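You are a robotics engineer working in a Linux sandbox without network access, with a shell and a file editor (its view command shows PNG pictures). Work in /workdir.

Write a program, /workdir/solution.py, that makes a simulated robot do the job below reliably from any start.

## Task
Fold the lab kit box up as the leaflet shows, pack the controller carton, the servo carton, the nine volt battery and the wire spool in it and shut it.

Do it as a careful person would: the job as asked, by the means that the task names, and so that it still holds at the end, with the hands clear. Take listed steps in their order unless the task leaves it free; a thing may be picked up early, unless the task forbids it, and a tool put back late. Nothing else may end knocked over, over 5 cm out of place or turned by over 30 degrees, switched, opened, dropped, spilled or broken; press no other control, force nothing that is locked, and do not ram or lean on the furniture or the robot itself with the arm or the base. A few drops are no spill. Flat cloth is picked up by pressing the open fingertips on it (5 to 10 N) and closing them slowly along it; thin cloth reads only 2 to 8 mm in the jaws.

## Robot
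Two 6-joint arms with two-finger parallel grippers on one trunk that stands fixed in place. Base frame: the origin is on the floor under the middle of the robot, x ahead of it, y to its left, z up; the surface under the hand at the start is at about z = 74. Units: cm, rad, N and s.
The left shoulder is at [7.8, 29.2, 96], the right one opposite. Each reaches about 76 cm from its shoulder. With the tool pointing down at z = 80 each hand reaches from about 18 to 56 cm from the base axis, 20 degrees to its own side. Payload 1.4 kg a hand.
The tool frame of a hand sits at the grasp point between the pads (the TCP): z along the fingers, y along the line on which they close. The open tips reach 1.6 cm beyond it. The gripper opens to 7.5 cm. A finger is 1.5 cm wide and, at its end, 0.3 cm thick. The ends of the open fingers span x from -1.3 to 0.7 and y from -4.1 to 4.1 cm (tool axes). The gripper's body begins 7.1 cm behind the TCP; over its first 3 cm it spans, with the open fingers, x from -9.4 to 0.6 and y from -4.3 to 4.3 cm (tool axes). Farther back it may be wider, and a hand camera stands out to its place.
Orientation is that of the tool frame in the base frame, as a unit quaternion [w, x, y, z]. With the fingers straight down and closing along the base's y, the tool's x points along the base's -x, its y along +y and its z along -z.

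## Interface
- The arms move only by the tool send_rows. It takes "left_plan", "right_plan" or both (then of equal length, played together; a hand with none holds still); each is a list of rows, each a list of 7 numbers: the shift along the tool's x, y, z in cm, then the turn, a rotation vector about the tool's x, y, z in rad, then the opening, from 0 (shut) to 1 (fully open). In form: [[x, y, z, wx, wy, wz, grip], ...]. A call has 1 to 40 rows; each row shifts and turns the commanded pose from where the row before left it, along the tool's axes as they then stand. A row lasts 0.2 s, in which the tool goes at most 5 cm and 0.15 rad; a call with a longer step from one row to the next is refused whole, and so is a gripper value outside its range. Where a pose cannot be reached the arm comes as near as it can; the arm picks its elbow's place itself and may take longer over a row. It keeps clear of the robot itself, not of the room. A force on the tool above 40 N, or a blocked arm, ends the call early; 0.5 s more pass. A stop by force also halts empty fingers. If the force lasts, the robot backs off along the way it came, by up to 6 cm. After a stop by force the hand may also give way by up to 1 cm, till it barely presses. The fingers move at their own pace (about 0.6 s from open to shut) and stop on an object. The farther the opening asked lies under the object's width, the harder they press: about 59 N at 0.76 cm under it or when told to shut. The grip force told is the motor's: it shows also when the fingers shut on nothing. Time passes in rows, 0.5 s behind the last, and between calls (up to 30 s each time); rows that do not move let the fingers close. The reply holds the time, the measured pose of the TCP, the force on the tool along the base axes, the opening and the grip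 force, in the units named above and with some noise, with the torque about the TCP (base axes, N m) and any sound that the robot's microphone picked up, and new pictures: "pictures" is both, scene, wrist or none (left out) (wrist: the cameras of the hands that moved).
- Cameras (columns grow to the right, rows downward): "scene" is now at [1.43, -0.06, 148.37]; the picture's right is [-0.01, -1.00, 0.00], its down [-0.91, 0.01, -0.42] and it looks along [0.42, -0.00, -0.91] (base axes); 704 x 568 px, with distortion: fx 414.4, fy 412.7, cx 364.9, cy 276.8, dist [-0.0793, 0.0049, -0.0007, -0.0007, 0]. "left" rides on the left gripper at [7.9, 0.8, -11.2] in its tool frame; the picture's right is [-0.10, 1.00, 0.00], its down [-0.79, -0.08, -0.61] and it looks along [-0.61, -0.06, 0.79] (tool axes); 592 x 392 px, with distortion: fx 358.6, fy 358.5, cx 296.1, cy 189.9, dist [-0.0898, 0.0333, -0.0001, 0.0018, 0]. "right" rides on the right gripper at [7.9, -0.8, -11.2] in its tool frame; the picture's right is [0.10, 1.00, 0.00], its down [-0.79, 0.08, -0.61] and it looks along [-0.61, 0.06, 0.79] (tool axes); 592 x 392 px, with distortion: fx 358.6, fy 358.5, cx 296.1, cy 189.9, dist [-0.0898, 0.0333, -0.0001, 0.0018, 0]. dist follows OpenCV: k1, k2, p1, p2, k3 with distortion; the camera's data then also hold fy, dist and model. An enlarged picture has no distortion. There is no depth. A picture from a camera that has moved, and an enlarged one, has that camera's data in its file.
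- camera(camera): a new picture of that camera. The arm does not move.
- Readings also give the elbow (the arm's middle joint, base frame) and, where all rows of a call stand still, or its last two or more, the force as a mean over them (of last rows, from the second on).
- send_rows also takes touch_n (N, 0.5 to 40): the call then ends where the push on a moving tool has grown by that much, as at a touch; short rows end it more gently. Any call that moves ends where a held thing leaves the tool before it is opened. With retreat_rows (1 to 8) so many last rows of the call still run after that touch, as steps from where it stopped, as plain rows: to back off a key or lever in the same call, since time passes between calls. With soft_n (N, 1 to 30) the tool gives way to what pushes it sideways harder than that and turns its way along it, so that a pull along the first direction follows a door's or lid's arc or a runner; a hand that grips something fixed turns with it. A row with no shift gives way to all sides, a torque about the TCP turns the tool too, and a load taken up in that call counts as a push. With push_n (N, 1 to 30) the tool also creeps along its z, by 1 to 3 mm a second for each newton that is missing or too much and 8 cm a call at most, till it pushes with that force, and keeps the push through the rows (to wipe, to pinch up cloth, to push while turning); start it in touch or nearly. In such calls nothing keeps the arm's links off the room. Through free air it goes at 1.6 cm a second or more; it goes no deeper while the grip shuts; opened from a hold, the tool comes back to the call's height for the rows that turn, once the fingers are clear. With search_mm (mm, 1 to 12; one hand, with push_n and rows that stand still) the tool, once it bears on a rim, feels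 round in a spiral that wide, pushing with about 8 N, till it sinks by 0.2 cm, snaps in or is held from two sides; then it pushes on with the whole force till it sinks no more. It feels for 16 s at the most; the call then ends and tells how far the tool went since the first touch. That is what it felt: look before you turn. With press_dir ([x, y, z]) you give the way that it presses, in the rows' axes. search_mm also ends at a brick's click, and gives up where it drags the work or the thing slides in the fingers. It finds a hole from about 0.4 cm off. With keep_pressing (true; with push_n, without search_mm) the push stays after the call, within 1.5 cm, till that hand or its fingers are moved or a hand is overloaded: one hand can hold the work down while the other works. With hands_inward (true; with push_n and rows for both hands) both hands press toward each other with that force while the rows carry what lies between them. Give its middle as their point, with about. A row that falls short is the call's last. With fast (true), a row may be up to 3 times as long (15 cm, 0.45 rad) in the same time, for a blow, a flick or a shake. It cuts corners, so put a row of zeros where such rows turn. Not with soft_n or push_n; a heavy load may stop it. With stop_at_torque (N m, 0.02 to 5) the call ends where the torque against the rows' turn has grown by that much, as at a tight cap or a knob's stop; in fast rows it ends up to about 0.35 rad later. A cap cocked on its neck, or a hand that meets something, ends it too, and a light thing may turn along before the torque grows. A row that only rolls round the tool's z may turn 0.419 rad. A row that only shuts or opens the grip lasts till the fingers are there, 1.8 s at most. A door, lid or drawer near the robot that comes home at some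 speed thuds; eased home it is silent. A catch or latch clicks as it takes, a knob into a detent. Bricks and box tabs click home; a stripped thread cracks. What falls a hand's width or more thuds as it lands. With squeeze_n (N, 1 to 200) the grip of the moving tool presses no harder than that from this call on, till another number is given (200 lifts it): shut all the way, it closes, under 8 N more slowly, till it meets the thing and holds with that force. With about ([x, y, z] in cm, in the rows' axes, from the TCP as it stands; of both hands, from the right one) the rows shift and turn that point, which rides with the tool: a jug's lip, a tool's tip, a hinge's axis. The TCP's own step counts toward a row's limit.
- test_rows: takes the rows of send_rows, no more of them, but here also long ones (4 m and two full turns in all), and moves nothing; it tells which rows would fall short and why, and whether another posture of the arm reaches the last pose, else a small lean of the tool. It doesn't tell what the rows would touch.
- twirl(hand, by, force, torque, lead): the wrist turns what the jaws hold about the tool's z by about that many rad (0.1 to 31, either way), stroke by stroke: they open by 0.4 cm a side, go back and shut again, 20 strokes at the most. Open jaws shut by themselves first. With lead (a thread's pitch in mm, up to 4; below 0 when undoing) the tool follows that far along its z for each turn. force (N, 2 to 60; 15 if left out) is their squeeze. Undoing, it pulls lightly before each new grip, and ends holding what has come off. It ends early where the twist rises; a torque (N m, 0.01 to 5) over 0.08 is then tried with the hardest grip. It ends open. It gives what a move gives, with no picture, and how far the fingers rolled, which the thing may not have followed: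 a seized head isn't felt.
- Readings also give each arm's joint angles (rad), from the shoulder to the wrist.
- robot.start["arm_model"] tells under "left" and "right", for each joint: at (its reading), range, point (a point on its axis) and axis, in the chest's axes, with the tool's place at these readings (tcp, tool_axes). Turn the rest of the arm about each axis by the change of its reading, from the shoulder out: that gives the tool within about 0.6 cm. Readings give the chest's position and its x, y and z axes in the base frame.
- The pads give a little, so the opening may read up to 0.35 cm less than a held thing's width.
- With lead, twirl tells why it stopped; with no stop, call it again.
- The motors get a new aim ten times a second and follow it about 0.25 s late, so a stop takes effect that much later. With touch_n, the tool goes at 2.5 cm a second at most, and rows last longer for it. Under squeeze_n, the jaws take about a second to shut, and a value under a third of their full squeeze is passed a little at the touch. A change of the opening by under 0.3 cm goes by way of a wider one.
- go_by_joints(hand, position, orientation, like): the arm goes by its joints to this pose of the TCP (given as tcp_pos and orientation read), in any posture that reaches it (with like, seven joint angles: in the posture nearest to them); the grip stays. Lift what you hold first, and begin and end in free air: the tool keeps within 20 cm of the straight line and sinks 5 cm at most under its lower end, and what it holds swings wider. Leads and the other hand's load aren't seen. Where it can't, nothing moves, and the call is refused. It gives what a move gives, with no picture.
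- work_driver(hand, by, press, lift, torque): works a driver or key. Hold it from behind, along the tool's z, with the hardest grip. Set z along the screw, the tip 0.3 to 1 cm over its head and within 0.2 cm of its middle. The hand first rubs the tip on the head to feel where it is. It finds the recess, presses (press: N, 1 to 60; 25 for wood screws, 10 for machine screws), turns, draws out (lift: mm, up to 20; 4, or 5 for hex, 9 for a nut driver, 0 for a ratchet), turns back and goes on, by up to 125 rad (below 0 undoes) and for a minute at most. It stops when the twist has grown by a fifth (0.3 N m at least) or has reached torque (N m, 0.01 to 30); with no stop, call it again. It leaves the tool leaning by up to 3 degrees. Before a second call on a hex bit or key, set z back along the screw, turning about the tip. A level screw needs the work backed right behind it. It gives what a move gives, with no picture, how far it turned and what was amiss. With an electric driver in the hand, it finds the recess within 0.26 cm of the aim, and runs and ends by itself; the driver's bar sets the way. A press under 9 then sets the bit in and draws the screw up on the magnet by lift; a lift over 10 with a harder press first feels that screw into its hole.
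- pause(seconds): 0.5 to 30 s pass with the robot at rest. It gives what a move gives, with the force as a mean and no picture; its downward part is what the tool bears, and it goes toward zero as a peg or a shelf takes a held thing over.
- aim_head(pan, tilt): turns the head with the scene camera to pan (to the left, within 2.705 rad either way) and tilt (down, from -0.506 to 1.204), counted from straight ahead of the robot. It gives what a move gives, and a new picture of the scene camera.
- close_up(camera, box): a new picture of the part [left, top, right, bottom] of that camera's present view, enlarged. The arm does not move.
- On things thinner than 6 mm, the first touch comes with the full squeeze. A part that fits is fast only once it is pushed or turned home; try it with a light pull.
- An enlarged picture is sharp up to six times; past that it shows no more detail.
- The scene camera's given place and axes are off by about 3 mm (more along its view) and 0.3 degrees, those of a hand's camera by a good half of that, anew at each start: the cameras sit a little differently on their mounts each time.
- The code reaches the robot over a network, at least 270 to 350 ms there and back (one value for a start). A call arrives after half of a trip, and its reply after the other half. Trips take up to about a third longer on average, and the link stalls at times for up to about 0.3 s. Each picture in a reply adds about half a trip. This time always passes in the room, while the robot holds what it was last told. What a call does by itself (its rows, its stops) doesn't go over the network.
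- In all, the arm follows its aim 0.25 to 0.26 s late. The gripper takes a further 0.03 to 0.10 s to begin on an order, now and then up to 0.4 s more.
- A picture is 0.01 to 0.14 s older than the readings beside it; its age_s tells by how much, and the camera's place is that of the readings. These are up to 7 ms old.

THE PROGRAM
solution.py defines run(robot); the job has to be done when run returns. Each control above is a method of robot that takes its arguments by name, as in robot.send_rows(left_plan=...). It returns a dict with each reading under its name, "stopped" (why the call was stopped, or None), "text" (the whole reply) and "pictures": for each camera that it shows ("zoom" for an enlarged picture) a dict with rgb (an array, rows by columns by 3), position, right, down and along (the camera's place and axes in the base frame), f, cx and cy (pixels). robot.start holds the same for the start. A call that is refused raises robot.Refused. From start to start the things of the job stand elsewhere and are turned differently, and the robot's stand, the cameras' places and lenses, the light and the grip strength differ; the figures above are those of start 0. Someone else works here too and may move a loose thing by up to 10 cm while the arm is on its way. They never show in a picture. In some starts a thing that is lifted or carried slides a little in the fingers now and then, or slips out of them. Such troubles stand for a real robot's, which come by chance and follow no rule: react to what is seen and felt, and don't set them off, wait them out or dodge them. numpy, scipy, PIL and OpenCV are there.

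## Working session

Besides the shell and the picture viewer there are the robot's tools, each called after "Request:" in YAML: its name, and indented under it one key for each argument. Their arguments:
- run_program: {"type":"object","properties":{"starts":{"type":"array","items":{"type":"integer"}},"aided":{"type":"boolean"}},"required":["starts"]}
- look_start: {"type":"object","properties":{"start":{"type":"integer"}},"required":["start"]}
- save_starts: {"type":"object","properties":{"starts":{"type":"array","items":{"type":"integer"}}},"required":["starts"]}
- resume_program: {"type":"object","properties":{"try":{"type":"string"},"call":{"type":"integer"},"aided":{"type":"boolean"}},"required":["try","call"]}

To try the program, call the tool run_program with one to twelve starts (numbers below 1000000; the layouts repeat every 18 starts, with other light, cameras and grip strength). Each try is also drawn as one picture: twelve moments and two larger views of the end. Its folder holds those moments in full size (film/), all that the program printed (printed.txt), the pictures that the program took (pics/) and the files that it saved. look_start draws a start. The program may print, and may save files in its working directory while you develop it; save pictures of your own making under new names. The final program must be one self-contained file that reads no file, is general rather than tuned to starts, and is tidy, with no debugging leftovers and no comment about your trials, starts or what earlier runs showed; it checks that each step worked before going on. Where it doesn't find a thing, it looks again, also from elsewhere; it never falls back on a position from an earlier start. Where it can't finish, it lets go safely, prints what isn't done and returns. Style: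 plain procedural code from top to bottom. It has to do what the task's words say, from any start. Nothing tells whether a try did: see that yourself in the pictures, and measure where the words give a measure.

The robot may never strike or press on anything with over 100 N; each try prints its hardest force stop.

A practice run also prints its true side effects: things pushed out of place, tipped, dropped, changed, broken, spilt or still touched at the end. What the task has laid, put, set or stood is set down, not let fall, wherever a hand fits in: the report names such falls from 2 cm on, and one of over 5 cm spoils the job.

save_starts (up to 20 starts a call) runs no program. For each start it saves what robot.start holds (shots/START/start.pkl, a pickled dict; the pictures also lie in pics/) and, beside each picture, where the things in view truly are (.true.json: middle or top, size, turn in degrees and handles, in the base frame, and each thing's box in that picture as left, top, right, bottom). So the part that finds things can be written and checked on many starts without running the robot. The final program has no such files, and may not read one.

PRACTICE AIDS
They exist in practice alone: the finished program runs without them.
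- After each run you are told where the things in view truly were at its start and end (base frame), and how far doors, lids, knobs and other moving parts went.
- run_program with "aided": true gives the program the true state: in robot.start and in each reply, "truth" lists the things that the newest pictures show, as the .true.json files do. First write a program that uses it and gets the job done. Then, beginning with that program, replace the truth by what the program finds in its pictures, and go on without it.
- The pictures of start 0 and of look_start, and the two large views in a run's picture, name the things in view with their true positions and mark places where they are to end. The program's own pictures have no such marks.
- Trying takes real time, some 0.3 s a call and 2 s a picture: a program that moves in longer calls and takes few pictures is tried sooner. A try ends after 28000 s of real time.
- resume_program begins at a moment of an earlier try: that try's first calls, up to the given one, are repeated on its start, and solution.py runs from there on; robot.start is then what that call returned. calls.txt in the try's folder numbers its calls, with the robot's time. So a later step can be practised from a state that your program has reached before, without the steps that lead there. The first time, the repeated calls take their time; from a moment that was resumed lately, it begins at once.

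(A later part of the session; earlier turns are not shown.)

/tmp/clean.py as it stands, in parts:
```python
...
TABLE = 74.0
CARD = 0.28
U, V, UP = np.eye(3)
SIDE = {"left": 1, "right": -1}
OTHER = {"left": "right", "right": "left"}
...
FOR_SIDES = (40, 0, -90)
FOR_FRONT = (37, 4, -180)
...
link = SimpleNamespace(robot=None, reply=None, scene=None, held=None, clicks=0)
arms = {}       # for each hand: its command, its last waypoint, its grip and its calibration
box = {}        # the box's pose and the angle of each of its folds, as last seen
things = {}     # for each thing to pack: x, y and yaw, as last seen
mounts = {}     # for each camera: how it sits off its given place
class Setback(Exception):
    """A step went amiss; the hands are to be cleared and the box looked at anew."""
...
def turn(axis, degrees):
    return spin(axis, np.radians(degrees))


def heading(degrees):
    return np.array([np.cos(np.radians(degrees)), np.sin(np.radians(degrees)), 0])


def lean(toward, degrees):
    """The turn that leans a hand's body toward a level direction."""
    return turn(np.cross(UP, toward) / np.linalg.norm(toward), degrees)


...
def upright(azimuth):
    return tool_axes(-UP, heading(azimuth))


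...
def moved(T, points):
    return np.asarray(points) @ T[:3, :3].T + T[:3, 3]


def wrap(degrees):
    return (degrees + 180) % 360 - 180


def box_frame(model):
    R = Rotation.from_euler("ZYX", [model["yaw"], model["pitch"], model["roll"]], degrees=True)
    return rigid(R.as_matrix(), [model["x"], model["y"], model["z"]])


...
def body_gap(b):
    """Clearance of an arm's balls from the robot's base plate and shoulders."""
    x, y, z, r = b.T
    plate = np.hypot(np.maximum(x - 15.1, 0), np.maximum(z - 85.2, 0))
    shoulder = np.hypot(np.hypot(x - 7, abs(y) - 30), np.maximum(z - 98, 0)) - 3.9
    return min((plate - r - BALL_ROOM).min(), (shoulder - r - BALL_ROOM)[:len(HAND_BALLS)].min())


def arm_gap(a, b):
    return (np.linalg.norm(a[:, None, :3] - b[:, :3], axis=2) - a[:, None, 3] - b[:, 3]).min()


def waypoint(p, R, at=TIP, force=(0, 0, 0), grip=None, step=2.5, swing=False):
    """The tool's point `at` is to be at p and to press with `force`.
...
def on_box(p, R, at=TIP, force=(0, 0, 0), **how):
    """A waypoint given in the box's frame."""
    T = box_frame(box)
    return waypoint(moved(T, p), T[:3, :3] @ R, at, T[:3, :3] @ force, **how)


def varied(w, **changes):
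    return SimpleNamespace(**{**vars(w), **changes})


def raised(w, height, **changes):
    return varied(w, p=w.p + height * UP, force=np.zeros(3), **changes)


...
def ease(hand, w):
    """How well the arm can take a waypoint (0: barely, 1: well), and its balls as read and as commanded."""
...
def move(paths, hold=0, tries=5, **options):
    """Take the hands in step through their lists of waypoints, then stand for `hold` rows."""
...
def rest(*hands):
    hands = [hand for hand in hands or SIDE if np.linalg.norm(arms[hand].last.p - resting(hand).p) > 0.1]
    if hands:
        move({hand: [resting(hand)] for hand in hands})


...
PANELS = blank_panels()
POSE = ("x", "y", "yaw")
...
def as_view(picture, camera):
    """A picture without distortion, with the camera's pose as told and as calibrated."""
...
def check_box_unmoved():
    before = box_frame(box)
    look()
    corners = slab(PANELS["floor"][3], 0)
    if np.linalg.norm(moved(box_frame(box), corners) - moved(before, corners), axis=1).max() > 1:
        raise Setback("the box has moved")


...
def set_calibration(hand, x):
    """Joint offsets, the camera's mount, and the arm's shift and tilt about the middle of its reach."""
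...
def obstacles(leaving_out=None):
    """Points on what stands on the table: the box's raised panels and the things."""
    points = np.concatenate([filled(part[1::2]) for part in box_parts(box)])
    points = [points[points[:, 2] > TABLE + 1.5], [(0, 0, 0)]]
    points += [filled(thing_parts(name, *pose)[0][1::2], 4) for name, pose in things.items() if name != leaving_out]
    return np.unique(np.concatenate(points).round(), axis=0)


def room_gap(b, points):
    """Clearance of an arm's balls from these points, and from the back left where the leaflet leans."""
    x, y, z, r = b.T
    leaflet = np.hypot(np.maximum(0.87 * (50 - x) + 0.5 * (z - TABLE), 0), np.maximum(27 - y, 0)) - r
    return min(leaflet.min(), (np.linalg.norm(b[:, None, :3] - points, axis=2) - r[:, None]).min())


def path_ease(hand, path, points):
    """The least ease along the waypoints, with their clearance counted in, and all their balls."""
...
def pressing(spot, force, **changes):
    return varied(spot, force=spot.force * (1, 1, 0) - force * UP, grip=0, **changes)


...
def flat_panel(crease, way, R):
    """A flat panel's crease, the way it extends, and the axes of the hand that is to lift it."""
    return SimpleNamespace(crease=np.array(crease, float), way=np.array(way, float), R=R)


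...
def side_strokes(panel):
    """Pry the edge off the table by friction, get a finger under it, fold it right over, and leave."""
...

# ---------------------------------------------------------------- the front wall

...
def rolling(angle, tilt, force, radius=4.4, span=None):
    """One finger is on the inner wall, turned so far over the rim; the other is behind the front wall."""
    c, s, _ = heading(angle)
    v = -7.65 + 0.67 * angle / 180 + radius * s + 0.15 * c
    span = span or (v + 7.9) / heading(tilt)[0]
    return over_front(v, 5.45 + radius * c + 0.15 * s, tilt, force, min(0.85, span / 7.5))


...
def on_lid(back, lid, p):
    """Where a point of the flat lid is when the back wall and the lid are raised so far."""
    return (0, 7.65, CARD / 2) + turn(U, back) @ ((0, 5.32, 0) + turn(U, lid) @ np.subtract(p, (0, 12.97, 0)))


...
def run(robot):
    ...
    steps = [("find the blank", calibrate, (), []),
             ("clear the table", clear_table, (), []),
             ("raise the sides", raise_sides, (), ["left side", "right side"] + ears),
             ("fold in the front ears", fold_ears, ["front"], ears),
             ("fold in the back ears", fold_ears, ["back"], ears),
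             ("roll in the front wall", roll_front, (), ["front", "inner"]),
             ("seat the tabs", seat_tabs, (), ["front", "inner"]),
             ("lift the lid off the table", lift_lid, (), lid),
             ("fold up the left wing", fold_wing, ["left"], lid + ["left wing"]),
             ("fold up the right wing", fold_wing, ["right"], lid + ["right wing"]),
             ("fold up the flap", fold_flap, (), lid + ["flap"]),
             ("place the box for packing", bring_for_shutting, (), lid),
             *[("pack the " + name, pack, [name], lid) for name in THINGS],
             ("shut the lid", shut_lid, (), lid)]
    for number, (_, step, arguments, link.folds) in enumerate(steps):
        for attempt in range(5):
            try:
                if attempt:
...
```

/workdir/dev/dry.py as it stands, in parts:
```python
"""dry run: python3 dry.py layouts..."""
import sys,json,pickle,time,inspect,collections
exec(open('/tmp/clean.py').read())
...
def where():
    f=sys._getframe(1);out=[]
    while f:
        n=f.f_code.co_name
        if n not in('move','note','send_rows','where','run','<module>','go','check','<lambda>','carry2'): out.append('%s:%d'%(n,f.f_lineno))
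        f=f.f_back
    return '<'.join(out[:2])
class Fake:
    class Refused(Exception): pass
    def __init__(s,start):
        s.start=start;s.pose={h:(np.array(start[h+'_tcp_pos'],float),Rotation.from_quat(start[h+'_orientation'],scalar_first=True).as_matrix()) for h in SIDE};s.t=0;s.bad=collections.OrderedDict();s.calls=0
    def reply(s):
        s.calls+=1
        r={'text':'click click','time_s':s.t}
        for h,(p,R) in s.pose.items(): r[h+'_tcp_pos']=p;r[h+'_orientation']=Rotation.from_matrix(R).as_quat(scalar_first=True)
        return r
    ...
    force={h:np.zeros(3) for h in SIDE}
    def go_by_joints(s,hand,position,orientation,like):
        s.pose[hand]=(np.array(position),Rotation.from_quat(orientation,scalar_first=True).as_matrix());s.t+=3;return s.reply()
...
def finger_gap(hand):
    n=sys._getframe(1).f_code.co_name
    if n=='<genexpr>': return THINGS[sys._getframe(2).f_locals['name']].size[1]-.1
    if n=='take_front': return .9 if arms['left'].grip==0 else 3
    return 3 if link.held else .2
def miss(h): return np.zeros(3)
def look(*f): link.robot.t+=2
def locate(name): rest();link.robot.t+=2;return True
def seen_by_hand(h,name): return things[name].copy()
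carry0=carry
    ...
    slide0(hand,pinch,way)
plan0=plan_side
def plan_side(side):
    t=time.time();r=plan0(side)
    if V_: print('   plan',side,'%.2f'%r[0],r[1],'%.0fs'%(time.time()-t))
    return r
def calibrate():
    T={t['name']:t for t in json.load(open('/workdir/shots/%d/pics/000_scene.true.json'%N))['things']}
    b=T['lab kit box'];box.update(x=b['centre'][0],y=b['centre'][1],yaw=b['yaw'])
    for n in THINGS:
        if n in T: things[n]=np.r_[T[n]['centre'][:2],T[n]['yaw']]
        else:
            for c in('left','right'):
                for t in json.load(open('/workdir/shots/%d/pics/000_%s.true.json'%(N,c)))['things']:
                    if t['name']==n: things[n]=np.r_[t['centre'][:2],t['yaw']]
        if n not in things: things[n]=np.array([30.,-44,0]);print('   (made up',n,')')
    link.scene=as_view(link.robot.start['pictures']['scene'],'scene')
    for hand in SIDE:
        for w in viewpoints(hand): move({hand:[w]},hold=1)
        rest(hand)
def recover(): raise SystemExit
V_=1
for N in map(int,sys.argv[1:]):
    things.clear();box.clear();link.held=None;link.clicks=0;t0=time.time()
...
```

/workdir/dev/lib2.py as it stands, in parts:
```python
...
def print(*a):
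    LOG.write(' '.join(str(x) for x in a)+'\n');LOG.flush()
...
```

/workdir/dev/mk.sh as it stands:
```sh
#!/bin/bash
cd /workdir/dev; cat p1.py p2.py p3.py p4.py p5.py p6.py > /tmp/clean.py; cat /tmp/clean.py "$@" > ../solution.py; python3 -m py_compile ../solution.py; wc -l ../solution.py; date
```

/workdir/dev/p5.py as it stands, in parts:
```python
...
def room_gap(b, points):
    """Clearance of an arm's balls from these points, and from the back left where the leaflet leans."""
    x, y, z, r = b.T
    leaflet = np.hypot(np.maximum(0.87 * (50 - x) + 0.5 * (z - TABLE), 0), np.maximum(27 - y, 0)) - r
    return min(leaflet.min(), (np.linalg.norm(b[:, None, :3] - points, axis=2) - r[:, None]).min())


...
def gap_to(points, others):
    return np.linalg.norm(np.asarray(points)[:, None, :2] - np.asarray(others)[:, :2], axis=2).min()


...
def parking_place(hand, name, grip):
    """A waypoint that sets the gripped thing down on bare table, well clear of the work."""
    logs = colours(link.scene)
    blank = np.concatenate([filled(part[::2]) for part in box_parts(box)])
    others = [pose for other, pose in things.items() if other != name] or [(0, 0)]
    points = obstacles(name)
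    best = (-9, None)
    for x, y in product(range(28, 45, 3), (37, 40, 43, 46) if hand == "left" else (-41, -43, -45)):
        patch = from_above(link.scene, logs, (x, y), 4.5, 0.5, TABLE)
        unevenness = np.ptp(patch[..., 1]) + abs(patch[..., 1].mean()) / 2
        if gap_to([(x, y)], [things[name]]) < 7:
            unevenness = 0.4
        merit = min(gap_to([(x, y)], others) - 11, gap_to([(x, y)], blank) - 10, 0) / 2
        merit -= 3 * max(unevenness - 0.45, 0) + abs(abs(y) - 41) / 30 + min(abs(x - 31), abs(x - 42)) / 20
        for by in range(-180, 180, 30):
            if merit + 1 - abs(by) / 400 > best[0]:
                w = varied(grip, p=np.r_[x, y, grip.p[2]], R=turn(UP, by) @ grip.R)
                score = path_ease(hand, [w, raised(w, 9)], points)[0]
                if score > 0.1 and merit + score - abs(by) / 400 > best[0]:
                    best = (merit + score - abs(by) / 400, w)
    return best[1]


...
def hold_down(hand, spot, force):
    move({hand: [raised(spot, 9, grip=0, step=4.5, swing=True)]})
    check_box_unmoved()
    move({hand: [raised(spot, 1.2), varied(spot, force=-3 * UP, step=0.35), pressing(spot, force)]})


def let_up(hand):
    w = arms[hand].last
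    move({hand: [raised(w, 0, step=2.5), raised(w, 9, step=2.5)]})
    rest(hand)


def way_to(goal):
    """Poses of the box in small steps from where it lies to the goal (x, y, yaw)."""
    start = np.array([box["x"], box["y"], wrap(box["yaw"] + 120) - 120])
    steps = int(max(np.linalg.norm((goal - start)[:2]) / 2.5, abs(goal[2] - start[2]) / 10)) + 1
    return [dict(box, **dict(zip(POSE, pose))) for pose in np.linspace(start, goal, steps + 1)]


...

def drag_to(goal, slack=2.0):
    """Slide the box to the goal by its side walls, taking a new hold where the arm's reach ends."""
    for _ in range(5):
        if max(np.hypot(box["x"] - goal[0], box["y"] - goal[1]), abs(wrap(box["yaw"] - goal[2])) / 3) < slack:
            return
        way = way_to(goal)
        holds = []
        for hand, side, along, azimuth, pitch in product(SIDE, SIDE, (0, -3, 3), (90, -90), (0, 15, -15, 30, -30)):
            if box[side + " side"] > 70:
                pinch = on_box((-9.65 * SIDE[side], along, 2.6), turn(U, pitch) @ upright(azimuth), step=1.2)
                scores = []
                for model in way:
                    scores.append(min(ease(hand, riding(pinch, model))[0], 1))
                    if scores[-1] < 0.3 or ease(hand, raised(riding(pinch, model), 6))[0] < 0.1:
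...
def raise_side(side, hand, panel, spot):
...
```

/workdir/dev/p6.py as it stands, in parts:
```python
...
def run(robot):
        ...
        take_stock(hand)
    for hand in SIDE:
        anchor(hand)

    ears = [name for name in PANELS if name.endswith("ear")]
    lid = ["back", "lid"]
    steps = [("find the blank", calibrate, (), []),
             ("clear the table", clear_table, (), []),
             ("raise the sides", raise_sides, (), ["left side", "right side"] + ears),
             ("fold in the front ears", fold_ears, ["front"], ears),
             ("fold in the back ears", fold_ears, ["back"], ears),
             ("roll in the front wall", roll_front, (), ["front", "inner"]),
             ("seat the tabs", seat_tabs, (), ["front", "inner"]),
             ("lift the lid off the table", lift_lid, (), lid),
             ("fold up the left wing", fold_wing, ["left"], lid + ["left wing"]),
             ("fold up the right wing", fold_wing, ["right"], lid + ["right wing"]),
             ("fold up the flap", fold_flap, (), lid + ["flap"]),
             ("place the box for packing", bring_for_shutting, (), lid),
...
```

```bash
cd /workdir/dev; grep -n "fold_flat(" st2.py | cut -c1-260; grep -n "def sides" -A14 st2.py | cut -c1-260; ls old; grep -n "hp=" st2.py old/*.py | cut -c1-220 | head
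```

```text
9:def fold_flat(h,c,d,L,R0,o,hp,HR,over,k=1.,Fo=3.5,wait=30,tag=''):
dry_old.py
e1.py
e10.py
e11.py
e12.py
e13.py
e14.py
e15.py
e16.py
e17.py
e18.py
e19.py
e2.py
e20.py
e21.py
e22.py
e23.py
e24.py
e25.py
e26.py
e27.py
e28.py
e29.py
e3.py
e4.py
e5.py
e6.py
e7.py
e8.py
e9.py
kin0.py
lib0.py
lib1.py
s1.py
st1.py
st3.py
t.py
st2.py:82:HR=lean((.3,1,0),28)@az(10);hp=np.array((0,3,.28));WR=lean((.4,1,0),28)@az(0);WP=np.array((1.2,-10,.28))
old/e10.py:31:        HR=lean((-s,0,0),22)@D;hp=np.array((-2.5*s,0,.28))
old/e10.py:37:        HR=lean((-s,0,0),20)@D;hp=np.array((-3.5*s,0,.28))
old/e11.py:47:    HR=lean((-1,0,0),22)@D;hp=np.array((-4,2.5,.28));hold_down(o,hp,HR,22)
old/e11.py:64:        HR=lean((-s,0,0),22)@D;hp=np.array((-2.5*s,0,.28))
old/e11.py:72:        HR=lean((-s,0,0),20)@D;hp=np.array((-3.5*s,0,.28))
old/e12.py:47:    HR=lean((-1,0,0),22)@D;hp=np.array((-4,2.5,.28));hold_down(o,hp,HR,22)
old/e12.py:86:        HR=lean((-s,0,0),22)@D;hp=np.array((-3.5*s,0,.28))
old/e13.py:62:    HR=lean((.3,1,0),22)@az(20);hp=np.array((0,10.5,.28));hold_down('right',hp,HR,15)
old/e13.py:69:    HR=lean((.3,1,0),28)@az(10);hp=np.array((0,3,.28));move(left=away('left'),right=W(hp+9*Z,HR,g=0,j=True));hold_down('right',hp,HR,24)
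```

```bash
cd /workdir/dev; sed -n 52,84p st2.py | cut -c1-280; sed -n 60,92p old/e12.py | cut -c1-240; grep -n "^D=\|D=" lib2.py old/lib1.py | head -3 | cut -c1-200
```

```text
        x,n=cs(e);c,m=cs(w);a,b=cs(min(e,100-t));return P(-7.65-5.32*c-5.8*x+k*cs(max(e,100-t))[0]-.15*n,.14+5.32*m+5.8*n-k*cs(max(e,100-t))[1]-.15*x*(e>100),t,np.multiply(F,cs(-d)),sp=.4)
    c=-12.9;L=4.5
    if 1 in steps:
        move(**{h:[P(-20,3,0),edge(28,18,0,0,0),edge(30,16,0,7,15),edge(42,14,0,9,20)]},tag='e40')
        move(**{h:[edge(60,14,-5,8,22)]},tag='e60')
        move(**{h:[edge(80,14,-12,6,24),edge(100,14,-20,5.5,28)]},tag='e100')
        move(**{h:[edge(120,14,-20,5.5,38)]},tag='e120');snap('e120',(0,-8,0),60)
        if sum(ang('wt','iw'))<50: return
        move(**{h:[edge(140,12,-10,6,55)]},tag='e140')
        move(**{h:[edge(155,8,0,6,68),edge(168,4,5,6,80)]},hold=25,tag='e168');snap('e168',(0,-8,0),60)
        move(**{h:[edge(e,15,10,0,0) for e in (150,125,100)]+[P(-16,5,25,sp=2)]},tag='trel');mark('top')
    c=-7.65;L=5.75
    if 2 in steps:
        move(**{h:[P(-15,1,25,sp=2),P(-15,.15,35,(0,-1),sp=.35),P(-13,.15,35,(3,0),sp=.4)]},tag='w in')
        move(**{h:[arc(c,10,L-.8,40,4,3,.4),arc(c,25,L-1.2,45,3,4.5,.4)]},tag='w25')
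        move(**{h:[arc(c,45,L-1.4,45,2,4.5,.4)]},tag='w45');snap('w45',(0,-8,0),60)
        if ang('fw')[0]<25: return
        move(**{h:[arc(c,65,L-1.5,40,1,5,.4),arc(c,86,L-1.7,25,0,5,.4)]},hold=25,tag='w86');snap('w86',(0,-8,0),60)
        move(**{h:[arc(c,50,4,40,0,0),P(-13,4,40,sp=1.5),P(-14,9,35,sp=2)]},tag='wrel');mark('wall')
    def a2(w,a,t,F,r=4.3,gap=None):
        a=a+w-90;x,n=cs(a);c,k=cs(w);v=-7.65-5.32*c+.67*a/180+r*n+.15*x;z=.14+5.32*k+r*x+.15*n
        return P(v,z,t,F,min(.9,(v+7.8+3.5*c)/cs(t)[0]/7.5 if gap is None else gap/7.5))
    if 3 in steps:
        move(**{h:[P(-9,11,30,g=.75,sp=2)]*3+[a2(55,100,30,(0,0),gap=5.6)]},tag='over')
        move(**{h:[a2(65,112,25,(1,-1),gap=5.2),a2(80,115,15,(3,-2),gap=4.8)]},tag='r115');snap('r115',(0,-5,0),60)
        move(**{h:[a2(82,125,8,(3,-3)),a2(84,135,0,(3,-3))]},tag='r135');snap('r135',(0,-5,0),60)
        if sum(ang('wt','iw'))<120: return
        move(**{h:[a2(85,145,0,(3,-3)),a2(86,155,0,(3,-3)),a2(87,165,0,(3,-3))]},tag='r165');snap('r165',(0,-5,0),60)
        move(**{h:[a2(89,172,0,(3,-2)),a2(90,180,0,(3,-2)),P(-7.1,1.2,0,(3,-2),.07)]},hold=8,tag='home');snap('home',(0,-5,0),60)
        move(**{h:[P(-6,1.4,0,g=.35)]*3+[P(-6,8,0,g=.35,sp=2)]},tag='free');return True
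HR=lean((.3,1,0),28)@az(10);hp=np.array((0,3,.28));WR=lean((.4,1,0),28)@az(0);WP=np.array((1.2,-10,.28))
def front2(h,R0):
    def P(v,z,t,F=(0,0),g=0,sp=.8): return W((0,v,z),lean((0,-1,0),t)@R0,(0,(3.75*g+.2*(g==0))*np.sign(R0[1,1]),1.6),(0,*F),g=g,v=sp)
    move(**{o:let_up(o,hp,HR)});rebox()
def probe(robot,h,p,R,step,n=36):
    cp,cR=S[h];tcp=np.array(p,float)-R@TIP
    rows=[[*(cR.T@(tcp-cp)),*Rot.from_matrix(cR.T@R).as_rotvec(),0]]+[[*(R.T@step),0,0,0,0]]*n
    r=robot.test_rows(**{h+'_plan':[[float(x) for x in w] for w in rows]})
    return r['text']
def ear2(h,s,e,over,tag,wait=15):
    c=np.array([9.65*s,7.31*e,0]);R0=frame([0,0,-1],[s,0,0])
    def arc(a,F,dz=0,r=4.5,v=1):
        x,n=cs(a);t=np.array([-s*x,-e*n,0])
        R=lean((0,-1,0),8)@lean((s,0,0),np.interp(a,(20,100),(36,12)))@R0
        return W(c+r*np.array([-s*n,e*x,0])-.14*t+(np.interp(a,(20,90),(1.3,2.2))+dz)*Z,R,support(R,t,0),F*t,g=0,v=v)
    move(**{h:[arc(-25,0,6,v=3),arc(-25,0,v=2)]+[arc(a,1.5) for a in (0,25,50)]},tag=tag+' 50')
    move(**{h:[arc(a,1.3) for a in (75,100,over)]},hold=wait,tag=tag)
    move(**{h:[arc(a,0,v=1.5) for a in (90,55)]+[arc(55,0,6,v=2)]},tag=tag+' rel')
def run(robot):
    robot=init(robot)
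    move(left=A((34,22,92),DOWN),right=A((34,-32,92),DOWN))
    for az in (180,90,135):
        for t in (0,20,40):
            R=lean((-1,0,0),t)@frame([0,0,-1],[*cs(az),0])
            print(az,t,probe(robot,'left',(40,12,75),R,np.array([-.75,0,0]))[:260].replace('\n',' '))
    for z in (78,82,86,90,94):
        print('z',z,probe(robot,'left',(32,12,z),frame([0,0,-1],[0,1,0]),np.array([-.5,0,0]))[:200].replace('\n',' '))
    carry((41,0),-90);mark('carried')
    for s,h,o in ((-1,'left','right'),(1,'right','left')):
        HR=lean((-s,0,0),22)@D;hp=np.array((-3.5*s,0,.28))
        move(**{o:W(hp+9*Z,HR,g=0),h:W((12*s,0,9),D,g=0)});hold_down(o,hp,HR,15)
        ear2(h,s,-1,120,h[0]+'fe');ear2(h,s,1,120,h[0]+'be')
        move(**{o:let_up(o,hp,HR)});rebox()
    snap('ears',(0,0,0),75);mark('ears')
lib2.py:76:KP=np.array([80,80,80,10,10,10.]);BAND=np.array([5,12,8.5,9,7,6])*1e-3;BIAS=np.array([0,0,-3.5,0,0,0])*1e-3
lib2.py:87:HAND=np.array([[0,0,1,.7],[-1,0,-1.5,1.4],[-2.5,0,-4.5,2.6],[-1,2.7,-8.6,1.6],[-1,-2.7,-8.6,1.6],[-7.8,2.7,-8.6,1.6],[-7.8,-2.7,-8.6,1.6],[-4.4,0,-10,4.2],[-4.4,0,-16.6,4.2],[3,0,-11,2.5],[
lib2.py:90:PAD=np.array([2.8,4.3,4.5,3.4,3.4,4,4,2.4,0,0,0,1.6,2.6,.6,2.5,2.5])
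```

```bash
cd /workdir/dev; cat > t14.py <<'E'
exec(open('/tmp/clean.py').read())
np.set_printoptions(precision=2,suppress=True,linewidth=200)
for h in SIDE: arms[h]=SimpleNamespace(grip=1);set_calibration(h,np.zeros(17))
def setb(p,up=None):
    box.update({n:0 for n in PANELS},x=p[0],y=p[1],yaw=p[2],z=TABLE,pitch=0,roll=0)
    if up: box.update({up+' side':93,up+' front ear':-42,up+' back ear':-42})
out=[]
for x in (38,40,42):
  for along in (0,-2.5,2.5):
    setb((x,0,-90),'left');pts=obstacles();hand='right';way=U
    for az in (-90,90):
      panel=flat_panel(9.65*way+along*V,way,upright(az));s=side_strokes(panel)
      sc,sw=path_ease(hand,[s.over[-1], s.over[-2],s.over[2],s.over[1], s.lift[0], s.pry[0], s.pry[-2], s.lift[3], s.lift[-1], s.come[0]],pts)
      if sw is None: continue
      sw0=path_ease(hand,[s.lift[0], s.pry[0], s.pry[-2], s.lift[3], s.lift[-1], s.come[0]],pts)[1]
      for u,tw,tilt,cam in product((0,-2,-3.5),(150,180,195,210,225),(20,28,35,42),(-90,-120,-150,180,-60,90)):
        R=lean(heading(tw),tilt)@upright(cam)
        w=on_box((u,along,CARD),R,force=5*way-22*UP);e,b=ease('left',w);e2,b2=ease('left',pressing(raised(w,0),12))
        if b is None or b2 is None: continue
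        room=room_gap(b[0,1:],pts);g0=arm_gap(b[0],sw[0]);g1=min(arm_gap(b[1],sw0[1]),arm_gap(b2[1],sw[1]));bg=body_gap(b[1])
        out.append((min(e,e2,room/.8,g0/2,(g1-5)/1.5,bg/1.5,1.5),x,along,az,u,tw,tilt,cam,sc,e,room,g0,g1,bg))
for u in (0,-2,-3.5):
    for o in sorted([o for o in out if o[4]==u],reverse=True)[:7]: print(np.array(o))
E
python3 t14.py
```

```text
[  1.5   42.    -2.5  -90.     0.   195.    35.   -90.     1.     1.7    1.32   5.57   7.36   7.04]
[  1.5   40.    -2.5  -90.     0.   195.    35.   -90.     1.     1.7    1.31   5.57   7.52   5.2 ]
[  1.5   38.     2.5  -90.     0.   195.    35.   -90.     1.     1.71   1.32   5.57   7.28   7.96]
[  1.5   38.    -2.5  -90.     0.   195.    35.   -90.     1.     1.69   1.31   5.56   7.67   3.36]
[  1.44  40.     0.   -90.     0.   195.    35.   -90.     1.     1.7    1.16   5.57   7.32   7.5 ]
[  1.44  38.     0.   -90.     0.   195.    35.   -90.     1.     1.7    1.15   5.57   7.48   5.66]
[  1.44  42.     0.   -90.     0.   195.    35.   -90.     1.     1.71   1.16   5.58   7.15   9.34]
[  1.5   42.     0.   -90.    -2.   210.    28.   -90.     1.     2.11   1.98   6.52   7.26   8.11]
[  1.5   42.     0.   -90.    -2.   195.    28.   -90.     1.     2.02   1.83   6.79   7.41  10.36]
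[  1.5   42.    -2.5  -90.    -2.   210.    28.   -90.     1.     2.3    1.97   6.52   7.46   5.83]
[  1.5   42.    -2.5  -90.    -2.   195.    28.   -90.     1.     2.01   1.8    6.78   7.67   8.04]
[  1.5   42.    -2.5  -90.    -2.   180.    28.   -90.     1.     1.7    1.56   6.87   7.28  10.53]
[  1.5   40.     2.5  -90.    -2.   195.    28.   -90.     1.     2.02   1.8    6.79   7.36  10.82]
[  1.5   40.     0.   -90.    -2.   210.    35.   -90.     1.     1.55   1.21   7.46   8.63   4.85]
[  1.5   42.     2.5  -90.    -3.5  225.    28.   -90.     1.     1.57   1.34   7.25   7.52   8.6 ]
[  1.5   42.     0.   -90.    -3.5  225.    28.   -90.     1.     1.85   1.23   7.24   7.71   6.35]
[  1.5   42.    -2.5  -90.    -3.5  225.    28.   -90.     1.     2.12   1.33   7.24   7.9    4.12]
[  1.5   40.     2.5  -90.    -3.5  225.    28.   -90.     1.     1.8    1.34   7.24   7.68   6.8 ]
[  1.5   40.     0.   -90.    -3.5  225.    28.   -90.     1.     2.07   1.23   7.24   7.86   4.56]
[  1.5   40.    -2.5  -90.    -3.5  225.    28.   -90.     1.     2.32   1.33   7.23   8.03   2.34]
[  1.5   40.    -2.5  -90.    -3.5  195.    20.   -90.     1.     2.25   1.21   6.78   7.36   7.36]
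```

```bash
cd /workdir/dev; python3 - <<'E'
s=open('p5.py').read()
a=s.index('def plan_side(side):');
s=s[:a]+'''def raise_side(side):
    if box[side + " side"] > 70:
        return
    (drag_to if box[OTHER[side] + " side"] > 70 else shove_to)(FOR_SIDES)
    other, wall, ears = OTHER[side], side + " side", (side + " front ear", side + " back ear")
    way = -SIDE[side] * U
    strokes = side_strokes(flat_panel(9.65 * way, way, upright(-90)))
    spot = on_box(CARD * UP - 0.5 * way, lean(-way - 0.27 * V, 34) @ upright(-90), force=5 * way - 22 * UP)
    hold_down(other, raised(spot, 0), 20)
    move({side: strokes.come})
    if box[wall] < 12:
        move({side: strokes.pry[:2]})
        move({side: strokes.pry[2:], other: [spot]}, hold=3)
        move({side: strokes.back})
    move({side: strokes.lift})
    move({side: strokes.over, other: [varied(spot, force=-12 * UP)]}, hold=35)
    move({side: strokes.leave})
    rest(side)
    let_up(other)
    box.update({wall: 93, ears[0]: -42, ears[1]: -42})
    look(wall, *ears)
    if box[wall] < 70:
        raise Setback(f"the {wall} did not stay up")
'''
s=s.replace('''def drag_to(goal, slack=2.0):
    """Slide the box to the goal by its side walls, taking a new hold where the arm's reach ends."""
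    for _ in range(5):
        if max(np.hypot(box["x"] - goal[0], box["y"] - goal[1]), abs(wrap(box["yaw"] - goal[2])) / 3) < slack:
            return
''','''def lies_at(goal):
    return np.hypot(box["x"] - goal[0], box["y"] - goal[1]) < 2 and abs(wrap(box["yaw"] - goal[2])) < 6


def shove_to(goal):
    """Slide the flat blank to the goal under one fingertip of each hand."""
    for _ in range(5):
        if lies_at(goal):
            return
        way = way_to(goal)
        across = turn(UP, -way[len(way) // 2]["yaw"]) @ V
        paths = {}
        for hand, s in SIDE.items():
            spots = [moved(box_frame(model), 11 * s * across + CARD * UP) for model in way]
            choices = [[waypoint(p, lean((-back, s, 0), tilt) @ upright(azimuth * s), force=-10 * UP, grip=0, step=1) for p in spots]
                       for back, tilt, azimuth in product((0.5, 0, 1.2), (20, 33), (180, 120))]
            paths[hand] = max(choices, key=lambda path: path_ease(hand, path + [raised(path[0], 6), raised(path[-1], 6)], obstacles())[0])
        move({hand: [raised(path[0], 6, step=4.5, swing=True)] for hand, path in paths.items()})
        check_box_unmoved()
        move({hand: [raised(path[0], 1.2, step=2), varied(path[0], force=-3 * UP, step=0.35), *path]
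              for hand, path in paths.items()}, hold=2)
        move({hand: [raised(path[-1], 0), raised(path[-1], 6, step=2.5)] for hand, path in paths.items()})
        rest()
        box.update(way[-1])
        look()
    raise Setback("the blank was not brought to its place")


def drag_to(goal):
    """Slide the box to the goal by a side wall, taking a new hold where the arm's reach ends."""
    for _ in range(5):
        if lies_at(goal):
            return
''')
s=s.replace('''        merit = min(gap_to([(x, y)], others) - 11, gap_to([(x, y)], blank) - 10, 0) / 2
''','''        merit = min(gap_to([(x, y)], others) - 11, gap_to([(x, y)], blank) - 10, 0)
''').replace("merit -= 3 * max(unevenness - 0.45, 0)","merit -= 3 * np.clip(unevenness - 0.45, 0, 1)")
open('p5.py','w').write(s)
s=open('p6.py').read()
s=s.replace('''             ("raise the sides", raise_sides, (), ["left side", "right side"] + ears),
''','''             *[(f"raise the {side} side", raise_side, [side], [f"{side} {part}" for part in ("side", "front ear", "back ear")])
               for side in SIDE],
''')
open('p6.py','w').write(s)
s=open('dry.py').read()
a=s.index('plan0=plan_side');b=s.index('def calibrate():')
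s=s[:a]+s[b:]
s=s.replace("""    link.scene=as_view(link.robot.start['pictures']['scene'],'scene')
""","""    link.scene=as_view(link.robot.start['pictures']['scene'],'scene');link.scene.rgb=np.full_like(link.scene.rgb,180)
""")
s=s.replace("def recover(): raise SystemExit","""def recover(): raise SystemExit
if os.environ.get('SHORT'):
    def fold_ears(e): drag_to(FOR_FRONT);raise SystemExit""").replace("import sys,","import os,sys,").replace("V_=1","V_=os.environ.get('V')")
open('dry.py','w').write(s)
E
./mk.sh;  export OMP_NUM_THREADS=1; (SHORT=1 timeout 570 python3 dry.py 0 1 2 3 4 5 6 7 8 > /tmp/d1.txt 2>&1 &) ; SHORT=1 timeout 570 python3 dry.py 9 10 11 12 13 14 15 16 > /tmp/d2.txt 2>&1; sleep 10; cat /tmp/d1.txt /tmp/d2.txt | cut -c1-130; python3 dry.py 17
```

```text
1503 ../solution.py
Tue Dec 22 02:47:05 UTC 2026
== layout 9
   sim 271 s, 71 calls, cpu 14
== layout 10
there is no way to grip the controller carton
   sim 124 s, 36 calls, cpu 4
   ! carry:906<carry:69 l leaflet -1.09
== layout 11
   sim 260 s, 65 calls, cpu 13
   ! carry:906<carry:69 r leeway j3 0.02
== layout 12
   sim 289 s, 77 calls, cpu 21
   ! pick:894<set_aside:945 r body -0.22
   ! pick:896<set_aside:945 r body -0.22
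   ! carry:906<carry:69 r body -0.08
   ! pick:882<set_aside:945 l body 0.11
   ! pick:894<set_aside:945 l body -0.19
   ! pick:896<set_aside:945 l body -0.19
   ! carry:906<carry:69 l body 0.13
== layout 13
   sim 287 s, 77 calls, cpu 14
== layout 14
   sim 267 s, 71 calls, cpu 14
== layout 15
   sim 278 s, 71 calls, cpu 16
   ! pick:882<set_aside:945 r body 0.05
== layout 16
   sim 271 s, 71 calls, cpu 15
== layout 17
The box is folded, packed and shut.
   sim 871 s, 216 calls, cpu 22
   ! fold_wing:1335 r obst ball2 -0.37
   ! fold_flap:1357 r obst ball9 -0.04
```

```bash
cd /workdir/dev; cat /tmp/d1.txt | cut -c1-130; sed -i 's/0.87 \* (50 - x)/0.87 * (52 - x)/' p5.py; ./mk.sh; V=1 SHORT=1 python3 dry.py 10 5
```

```text
== layout 0
   sim 291 s, 77 calls, cpu 14
== layout 1
   sim 287 s, 77 calls, cpu 13
== layout 2
   sim 267 s, 71 calls, cpu 12
== layout 3
   sim 277 s, 71 calls, cpu 15
== layout 4
   sim 293 s, 77 calls, cpu 14
== layout 5
   sim 290 s, 77 calls, cpu 16
   ! carry:906<carry:69 l leaflet -0.51
== layout 6
   sim 288 s, 77 calls, cpu 15
   ! carry:906<carry:69 l leaflet -0.70
== layout 7
   sim 274 s, 71 calls, cpu 16
== layout 8
   sim 286 s, 77 calls, cpu 14
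1503 ../solution.py
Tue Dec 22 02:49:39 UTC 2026
== layout 10
   carry controller carton left [  48.    35.5 -101. ] -> [ 31.  40. -71.] tilt 10
   carry wire spool right [ 50.3 -26.4 127. ] -> [ 31. -41. 127.] tilt 0
   carry nine volt battery right [ 33.7 -25.5 -46. ] -> [ 43. -41. -46.] tilt 0
   carry servo carton left [ 52.7  19.9 -23. ] -> [ 43.  40. -23.] tilt 0
   slide left [ 40.1  -1.7 -92. ] [  37.    4. -180.]
   sim 273 s, 73 calls, cpu 14
   ! carry:906<carry:69 l leaflet -1.60
== layout 5
   carry wire spool right [  38.9  -36.  -167. ] -> [  31.  -45. -167.] tilt 0
   carry nine volt battery right [ 30.3 -33.1 -35. ] -> [ 43. -45. -35.] tilt 0
   carry controller carton left [52.6 16.8 62. ] -> [31. 40. 92.] tilt 0
   carry servo carton left [33.8 12.1 -9. ] -> [43. 40. -9.] tilt 0
   slide left [ 40.   0. -90.] [  37.    4. -180.]
   sim 292 s, 77 calls, cpu 17
```

```bash
cd /workdir/dev; df -h /workdir | tail -1; du -sh ../runs; head -5 ../runs/062_start0/calls.txt | cut -c1-150; cat > hook.py <<'E'


# ---- dev hook
import sys,pickle,time,copy,base64
np.set_printoptions(precision=1,suppress=True,linewidth=200)
H=SimpleNamespace(n=0,T={},ang={},shown={},pose=None,k=0,step=0,t=0,live=True)
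OVERRIDE=False
STATE=None
LOGF=open('log.txt','w')
def log(*a): print('%3d %4.0f'%(H.n,H.t),*a,file=LOGF,flush=True)
NAMES={'back wall':'back','front wall':'front','wall top':'rim','inner wall':'inner','left lid wing':'left wing','right lid wing':'right wing','lid flap':'flap'}
def short(n): return ''.join(w[0] for w in n.split()) if ' ' in n else n
def take_truth(r):
    for t in r.get('truth') or []:
        n=t['name'].replace('lab kit box ','');n=NAMES.get(n,n);H.T[n]=t
        if 'now' in t: H.ang[n]=t['now']
        if n=='lab kit box': H.pose=np.array([*t['centre'][:2],t['yaw']]);H.tilt=t['tilt'];H.z=t['centre'][2]
def changes():
    out=[]
    for n,a in H.ang.items():
        if abs(a-H.shown.get(n,0))>=2: out.append('%s=%.0f'%(short(n),a));H.shown[n]=a
    if H.pose is not None:
        p=np.r_[H.pose,H.tilt]
        if np.abs((p-H.shown.get('pose',0))/(.3,.3,1.5,1.5)).max()>1: out.append('box'+str(p));H.shown['pose']=p
    return ' '.join(out)
def caller(skip=()):
    f=sys._getframe(2);out=[]
    while f and len(out)<2:
        n=f.f_code.co_name
        if n not in('move','call','run','look','step_','locate','<genexpr>','<listcomp>','__init__','check_box_unmoved','rest','seen_by_hand'): out.append('%s:%d'%(n,f.f_lineno))
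        f=f.f_back
    return out[0] if out else ''
class Proxy:
    def __init__(s,r): s.r=r;s.start=r.start;s.Refused=r.Refused;take_truth(r.start)
    def __getattr__(s,name):
        def call(**k):
            H.n+=1
            try: r=getattr(s.r,name)(**k)
            except s.Refused as e: log('REFUSED',name,caller(),str(e)[:300]);raise
            take_truth(r);H.t=r.get('time_s',H.t)
            if name in('send_rows','go_by_joints'):
                notes=[l for l in r['text'].split('\n') if l and not re.match(r'(left|right)_|time_s|chest|head pan|truth|Truth|\[|\{',l)]
                notes=' / '.join(notes)
                if r.get('stopped') or re.search('heard|short|reach|stop|left the',notes): log('   NOTE',caller(),notes[:260])
            return r
        return call
move0=move
def move(paths,hold=0,tries=5,**o):
    move0(paths,hold,tries,**o)
    if sys._getframe(1).f_code.co_name=='move': return
    T=box_frame(box)[:3,:3]
    log(caller() if sys._getframe(1).f_code.co_name!='rest' else 'rest',*['%s%s g%.2f'%(h[0],miss(h)@T,finger_gap(h)) for h in paths if sys._getframe(1).f_code.co_name!='rest'],'|',changes())
def keep(kind,view,**d):
    H.k+=1;v=copy.copy(view);v.rgb=cv2.imencode('.jpg',view.rgb[...,::-1],[1,95])[1]
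    pickle.dump(dict(view=vars(v),reply={k:x for k,x in link.reply.items() if k not in('pictures','text','truth')},box=dict(box),ang=dict(H.ang),pose=H.pose,T=dict(H.T),things=dict(things),**d),open('%s_%03d.pkl'%(kind,H.n),'wb'))
fit_box0=fit_box
def fit_box(view,guess,free,scanned=(),*a,**k):
    t=time.process_time();model,misfit,f=fit_box0(view,guess,free,scanned,*a,**k)
    if 'z' in free: return model,misfit,f
    keep('look',view,guess=dict(guess),free=free,scanned=scanned,model=dict(model),misfit=misfit,who=caller())
    s='';bad=misfit>.08
    if H.pose is not None:
        e=wrap(np.array([model[k] for k in POSE])-H.pose);s='err %s '%e;bad|=np.abs(e/(1,1,3)).max()>1
        for n in free[3:]:
            s+='%s %.0f/%.0f '%(short(n),model[n],H.ang.get(n,np.nan));bad|=abs(model[n]-H.ang.get(n,model[n]))>20
        if bad and OVERRIDE and H.step>1:
            model.update(zip(POSE,H.pose));model.update({n:H.ang[n] for n in free[3:] if n in H.ang})
    else: s=str(np.array([model[k] for k in free]))
    log('LOOK'+' BAD'*bad,'misfit %.3f'%misfit,s,'cpu %.1f'%(time.process_time()-t),'|',changes())
    return model,(0 if OVERRIDE and H.pose is not None else misfit),f
fit_thing0=fit_thing
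def fit_thing(view,name,near,*a,**k):
    p=fit_thing0(view,name,near,*a,**k);t=H.T.get(name);keep('thing',view,name=name,near=near,found=p)
    log('THING',short(name),view.camera,None if p is None else p,'err',None if p is None or t is None else np.r_[p[:2]-t['centre'][:2],wrap(2*(p[2]-t['yaw']))/2*('spool' not in name)],'' if t is None else 'z %.1f tilt %s'%(t['centre'][2],t['tilt']))
    return p
def _init(s,*a): Exception.__init__(s,*a);log('SETBACK',caller(),*a)
Setback.__init__=_init
def snapshot():
    sc=link.scene and dict(vars(link.scene),rgb=cv2.imencode('.jpg',link.scene.rgb[...,::-1],[1,60])[1])
    return dict(box=box,things=things,mounts=mounts,scene=sc,clicks=link.clicks,step=H.step,n=H.n,arms={h:dict(vars(a),last=vars(a.last)) for h,a in arms.items()})
def restore(s):
    box.update(s['box']);things.update(s['things']);mounts.update(s['mounts']);link.clicks=s['clicks'];H.n=s['n']
    link.scene=SimpleNamespace(**dict(s['scene'],rgb=cv2.imdecode(s['scene']['rgb'],1)[...,::-1]))
    for h,a in s['arms'].items(): arms[h]=SimpleNamespace(**dict(a,last=SimpleNamespace(**a['last'])))
STOP=None
def wrapstep(name):
    f=globals()[name]
    def step_(*a):
        if sys._getframe(1).f_code.co_name!='run': return f(*a)
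        if name!='recover' and H.__dict__.get('cur')!=(name,a):
            H.cur=(name,a);H.step+=1
            if STATE and H.step<STATE['step']: return
            if STATE and H.step==STATE['step']: restore(STATE);H.live=True
            if STOP and H.step>STOP: raise StopIteration
            pickle.dump(snapshot(),open('ck_%02d.pkl'%H.step,'wb'))
        log('STEP',H.step,name,*a)
        return f(*a)
    globals()[name]=step_
for _n in 'calibrate clear_table raise_side fold_ears roll_front seat_tabs lift_lid fold_wing fold_flap bring_for_shutting pack shut_lid recover'.split(): wrapstep(_n)
anchor0=anchor
def anchor(h):
    if H.live: anchor0(h)
run0=run
def run(robot):
    H.live=not STATE
    try: run0(Proxy(robot))
    except StopIteration: pass
    log('END',{short(n):round(a) for n,a in H.ang.items()})
E
echo "OVERRIDE=True" > /tmp/ov.py; ./mk.sh hook.py /tmp/ov.py
```

```text
/dev/vda        252G  2.8G   79G   4% /
1.2G	../runs
1 1.6 s go_by_joints
2 3.4 s go_by_joints
3 4.7 s aim_head
4 5.2 s close_up
5 5.7 s close_up
1612 ../solution.py
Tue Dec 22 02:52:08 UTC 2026
```

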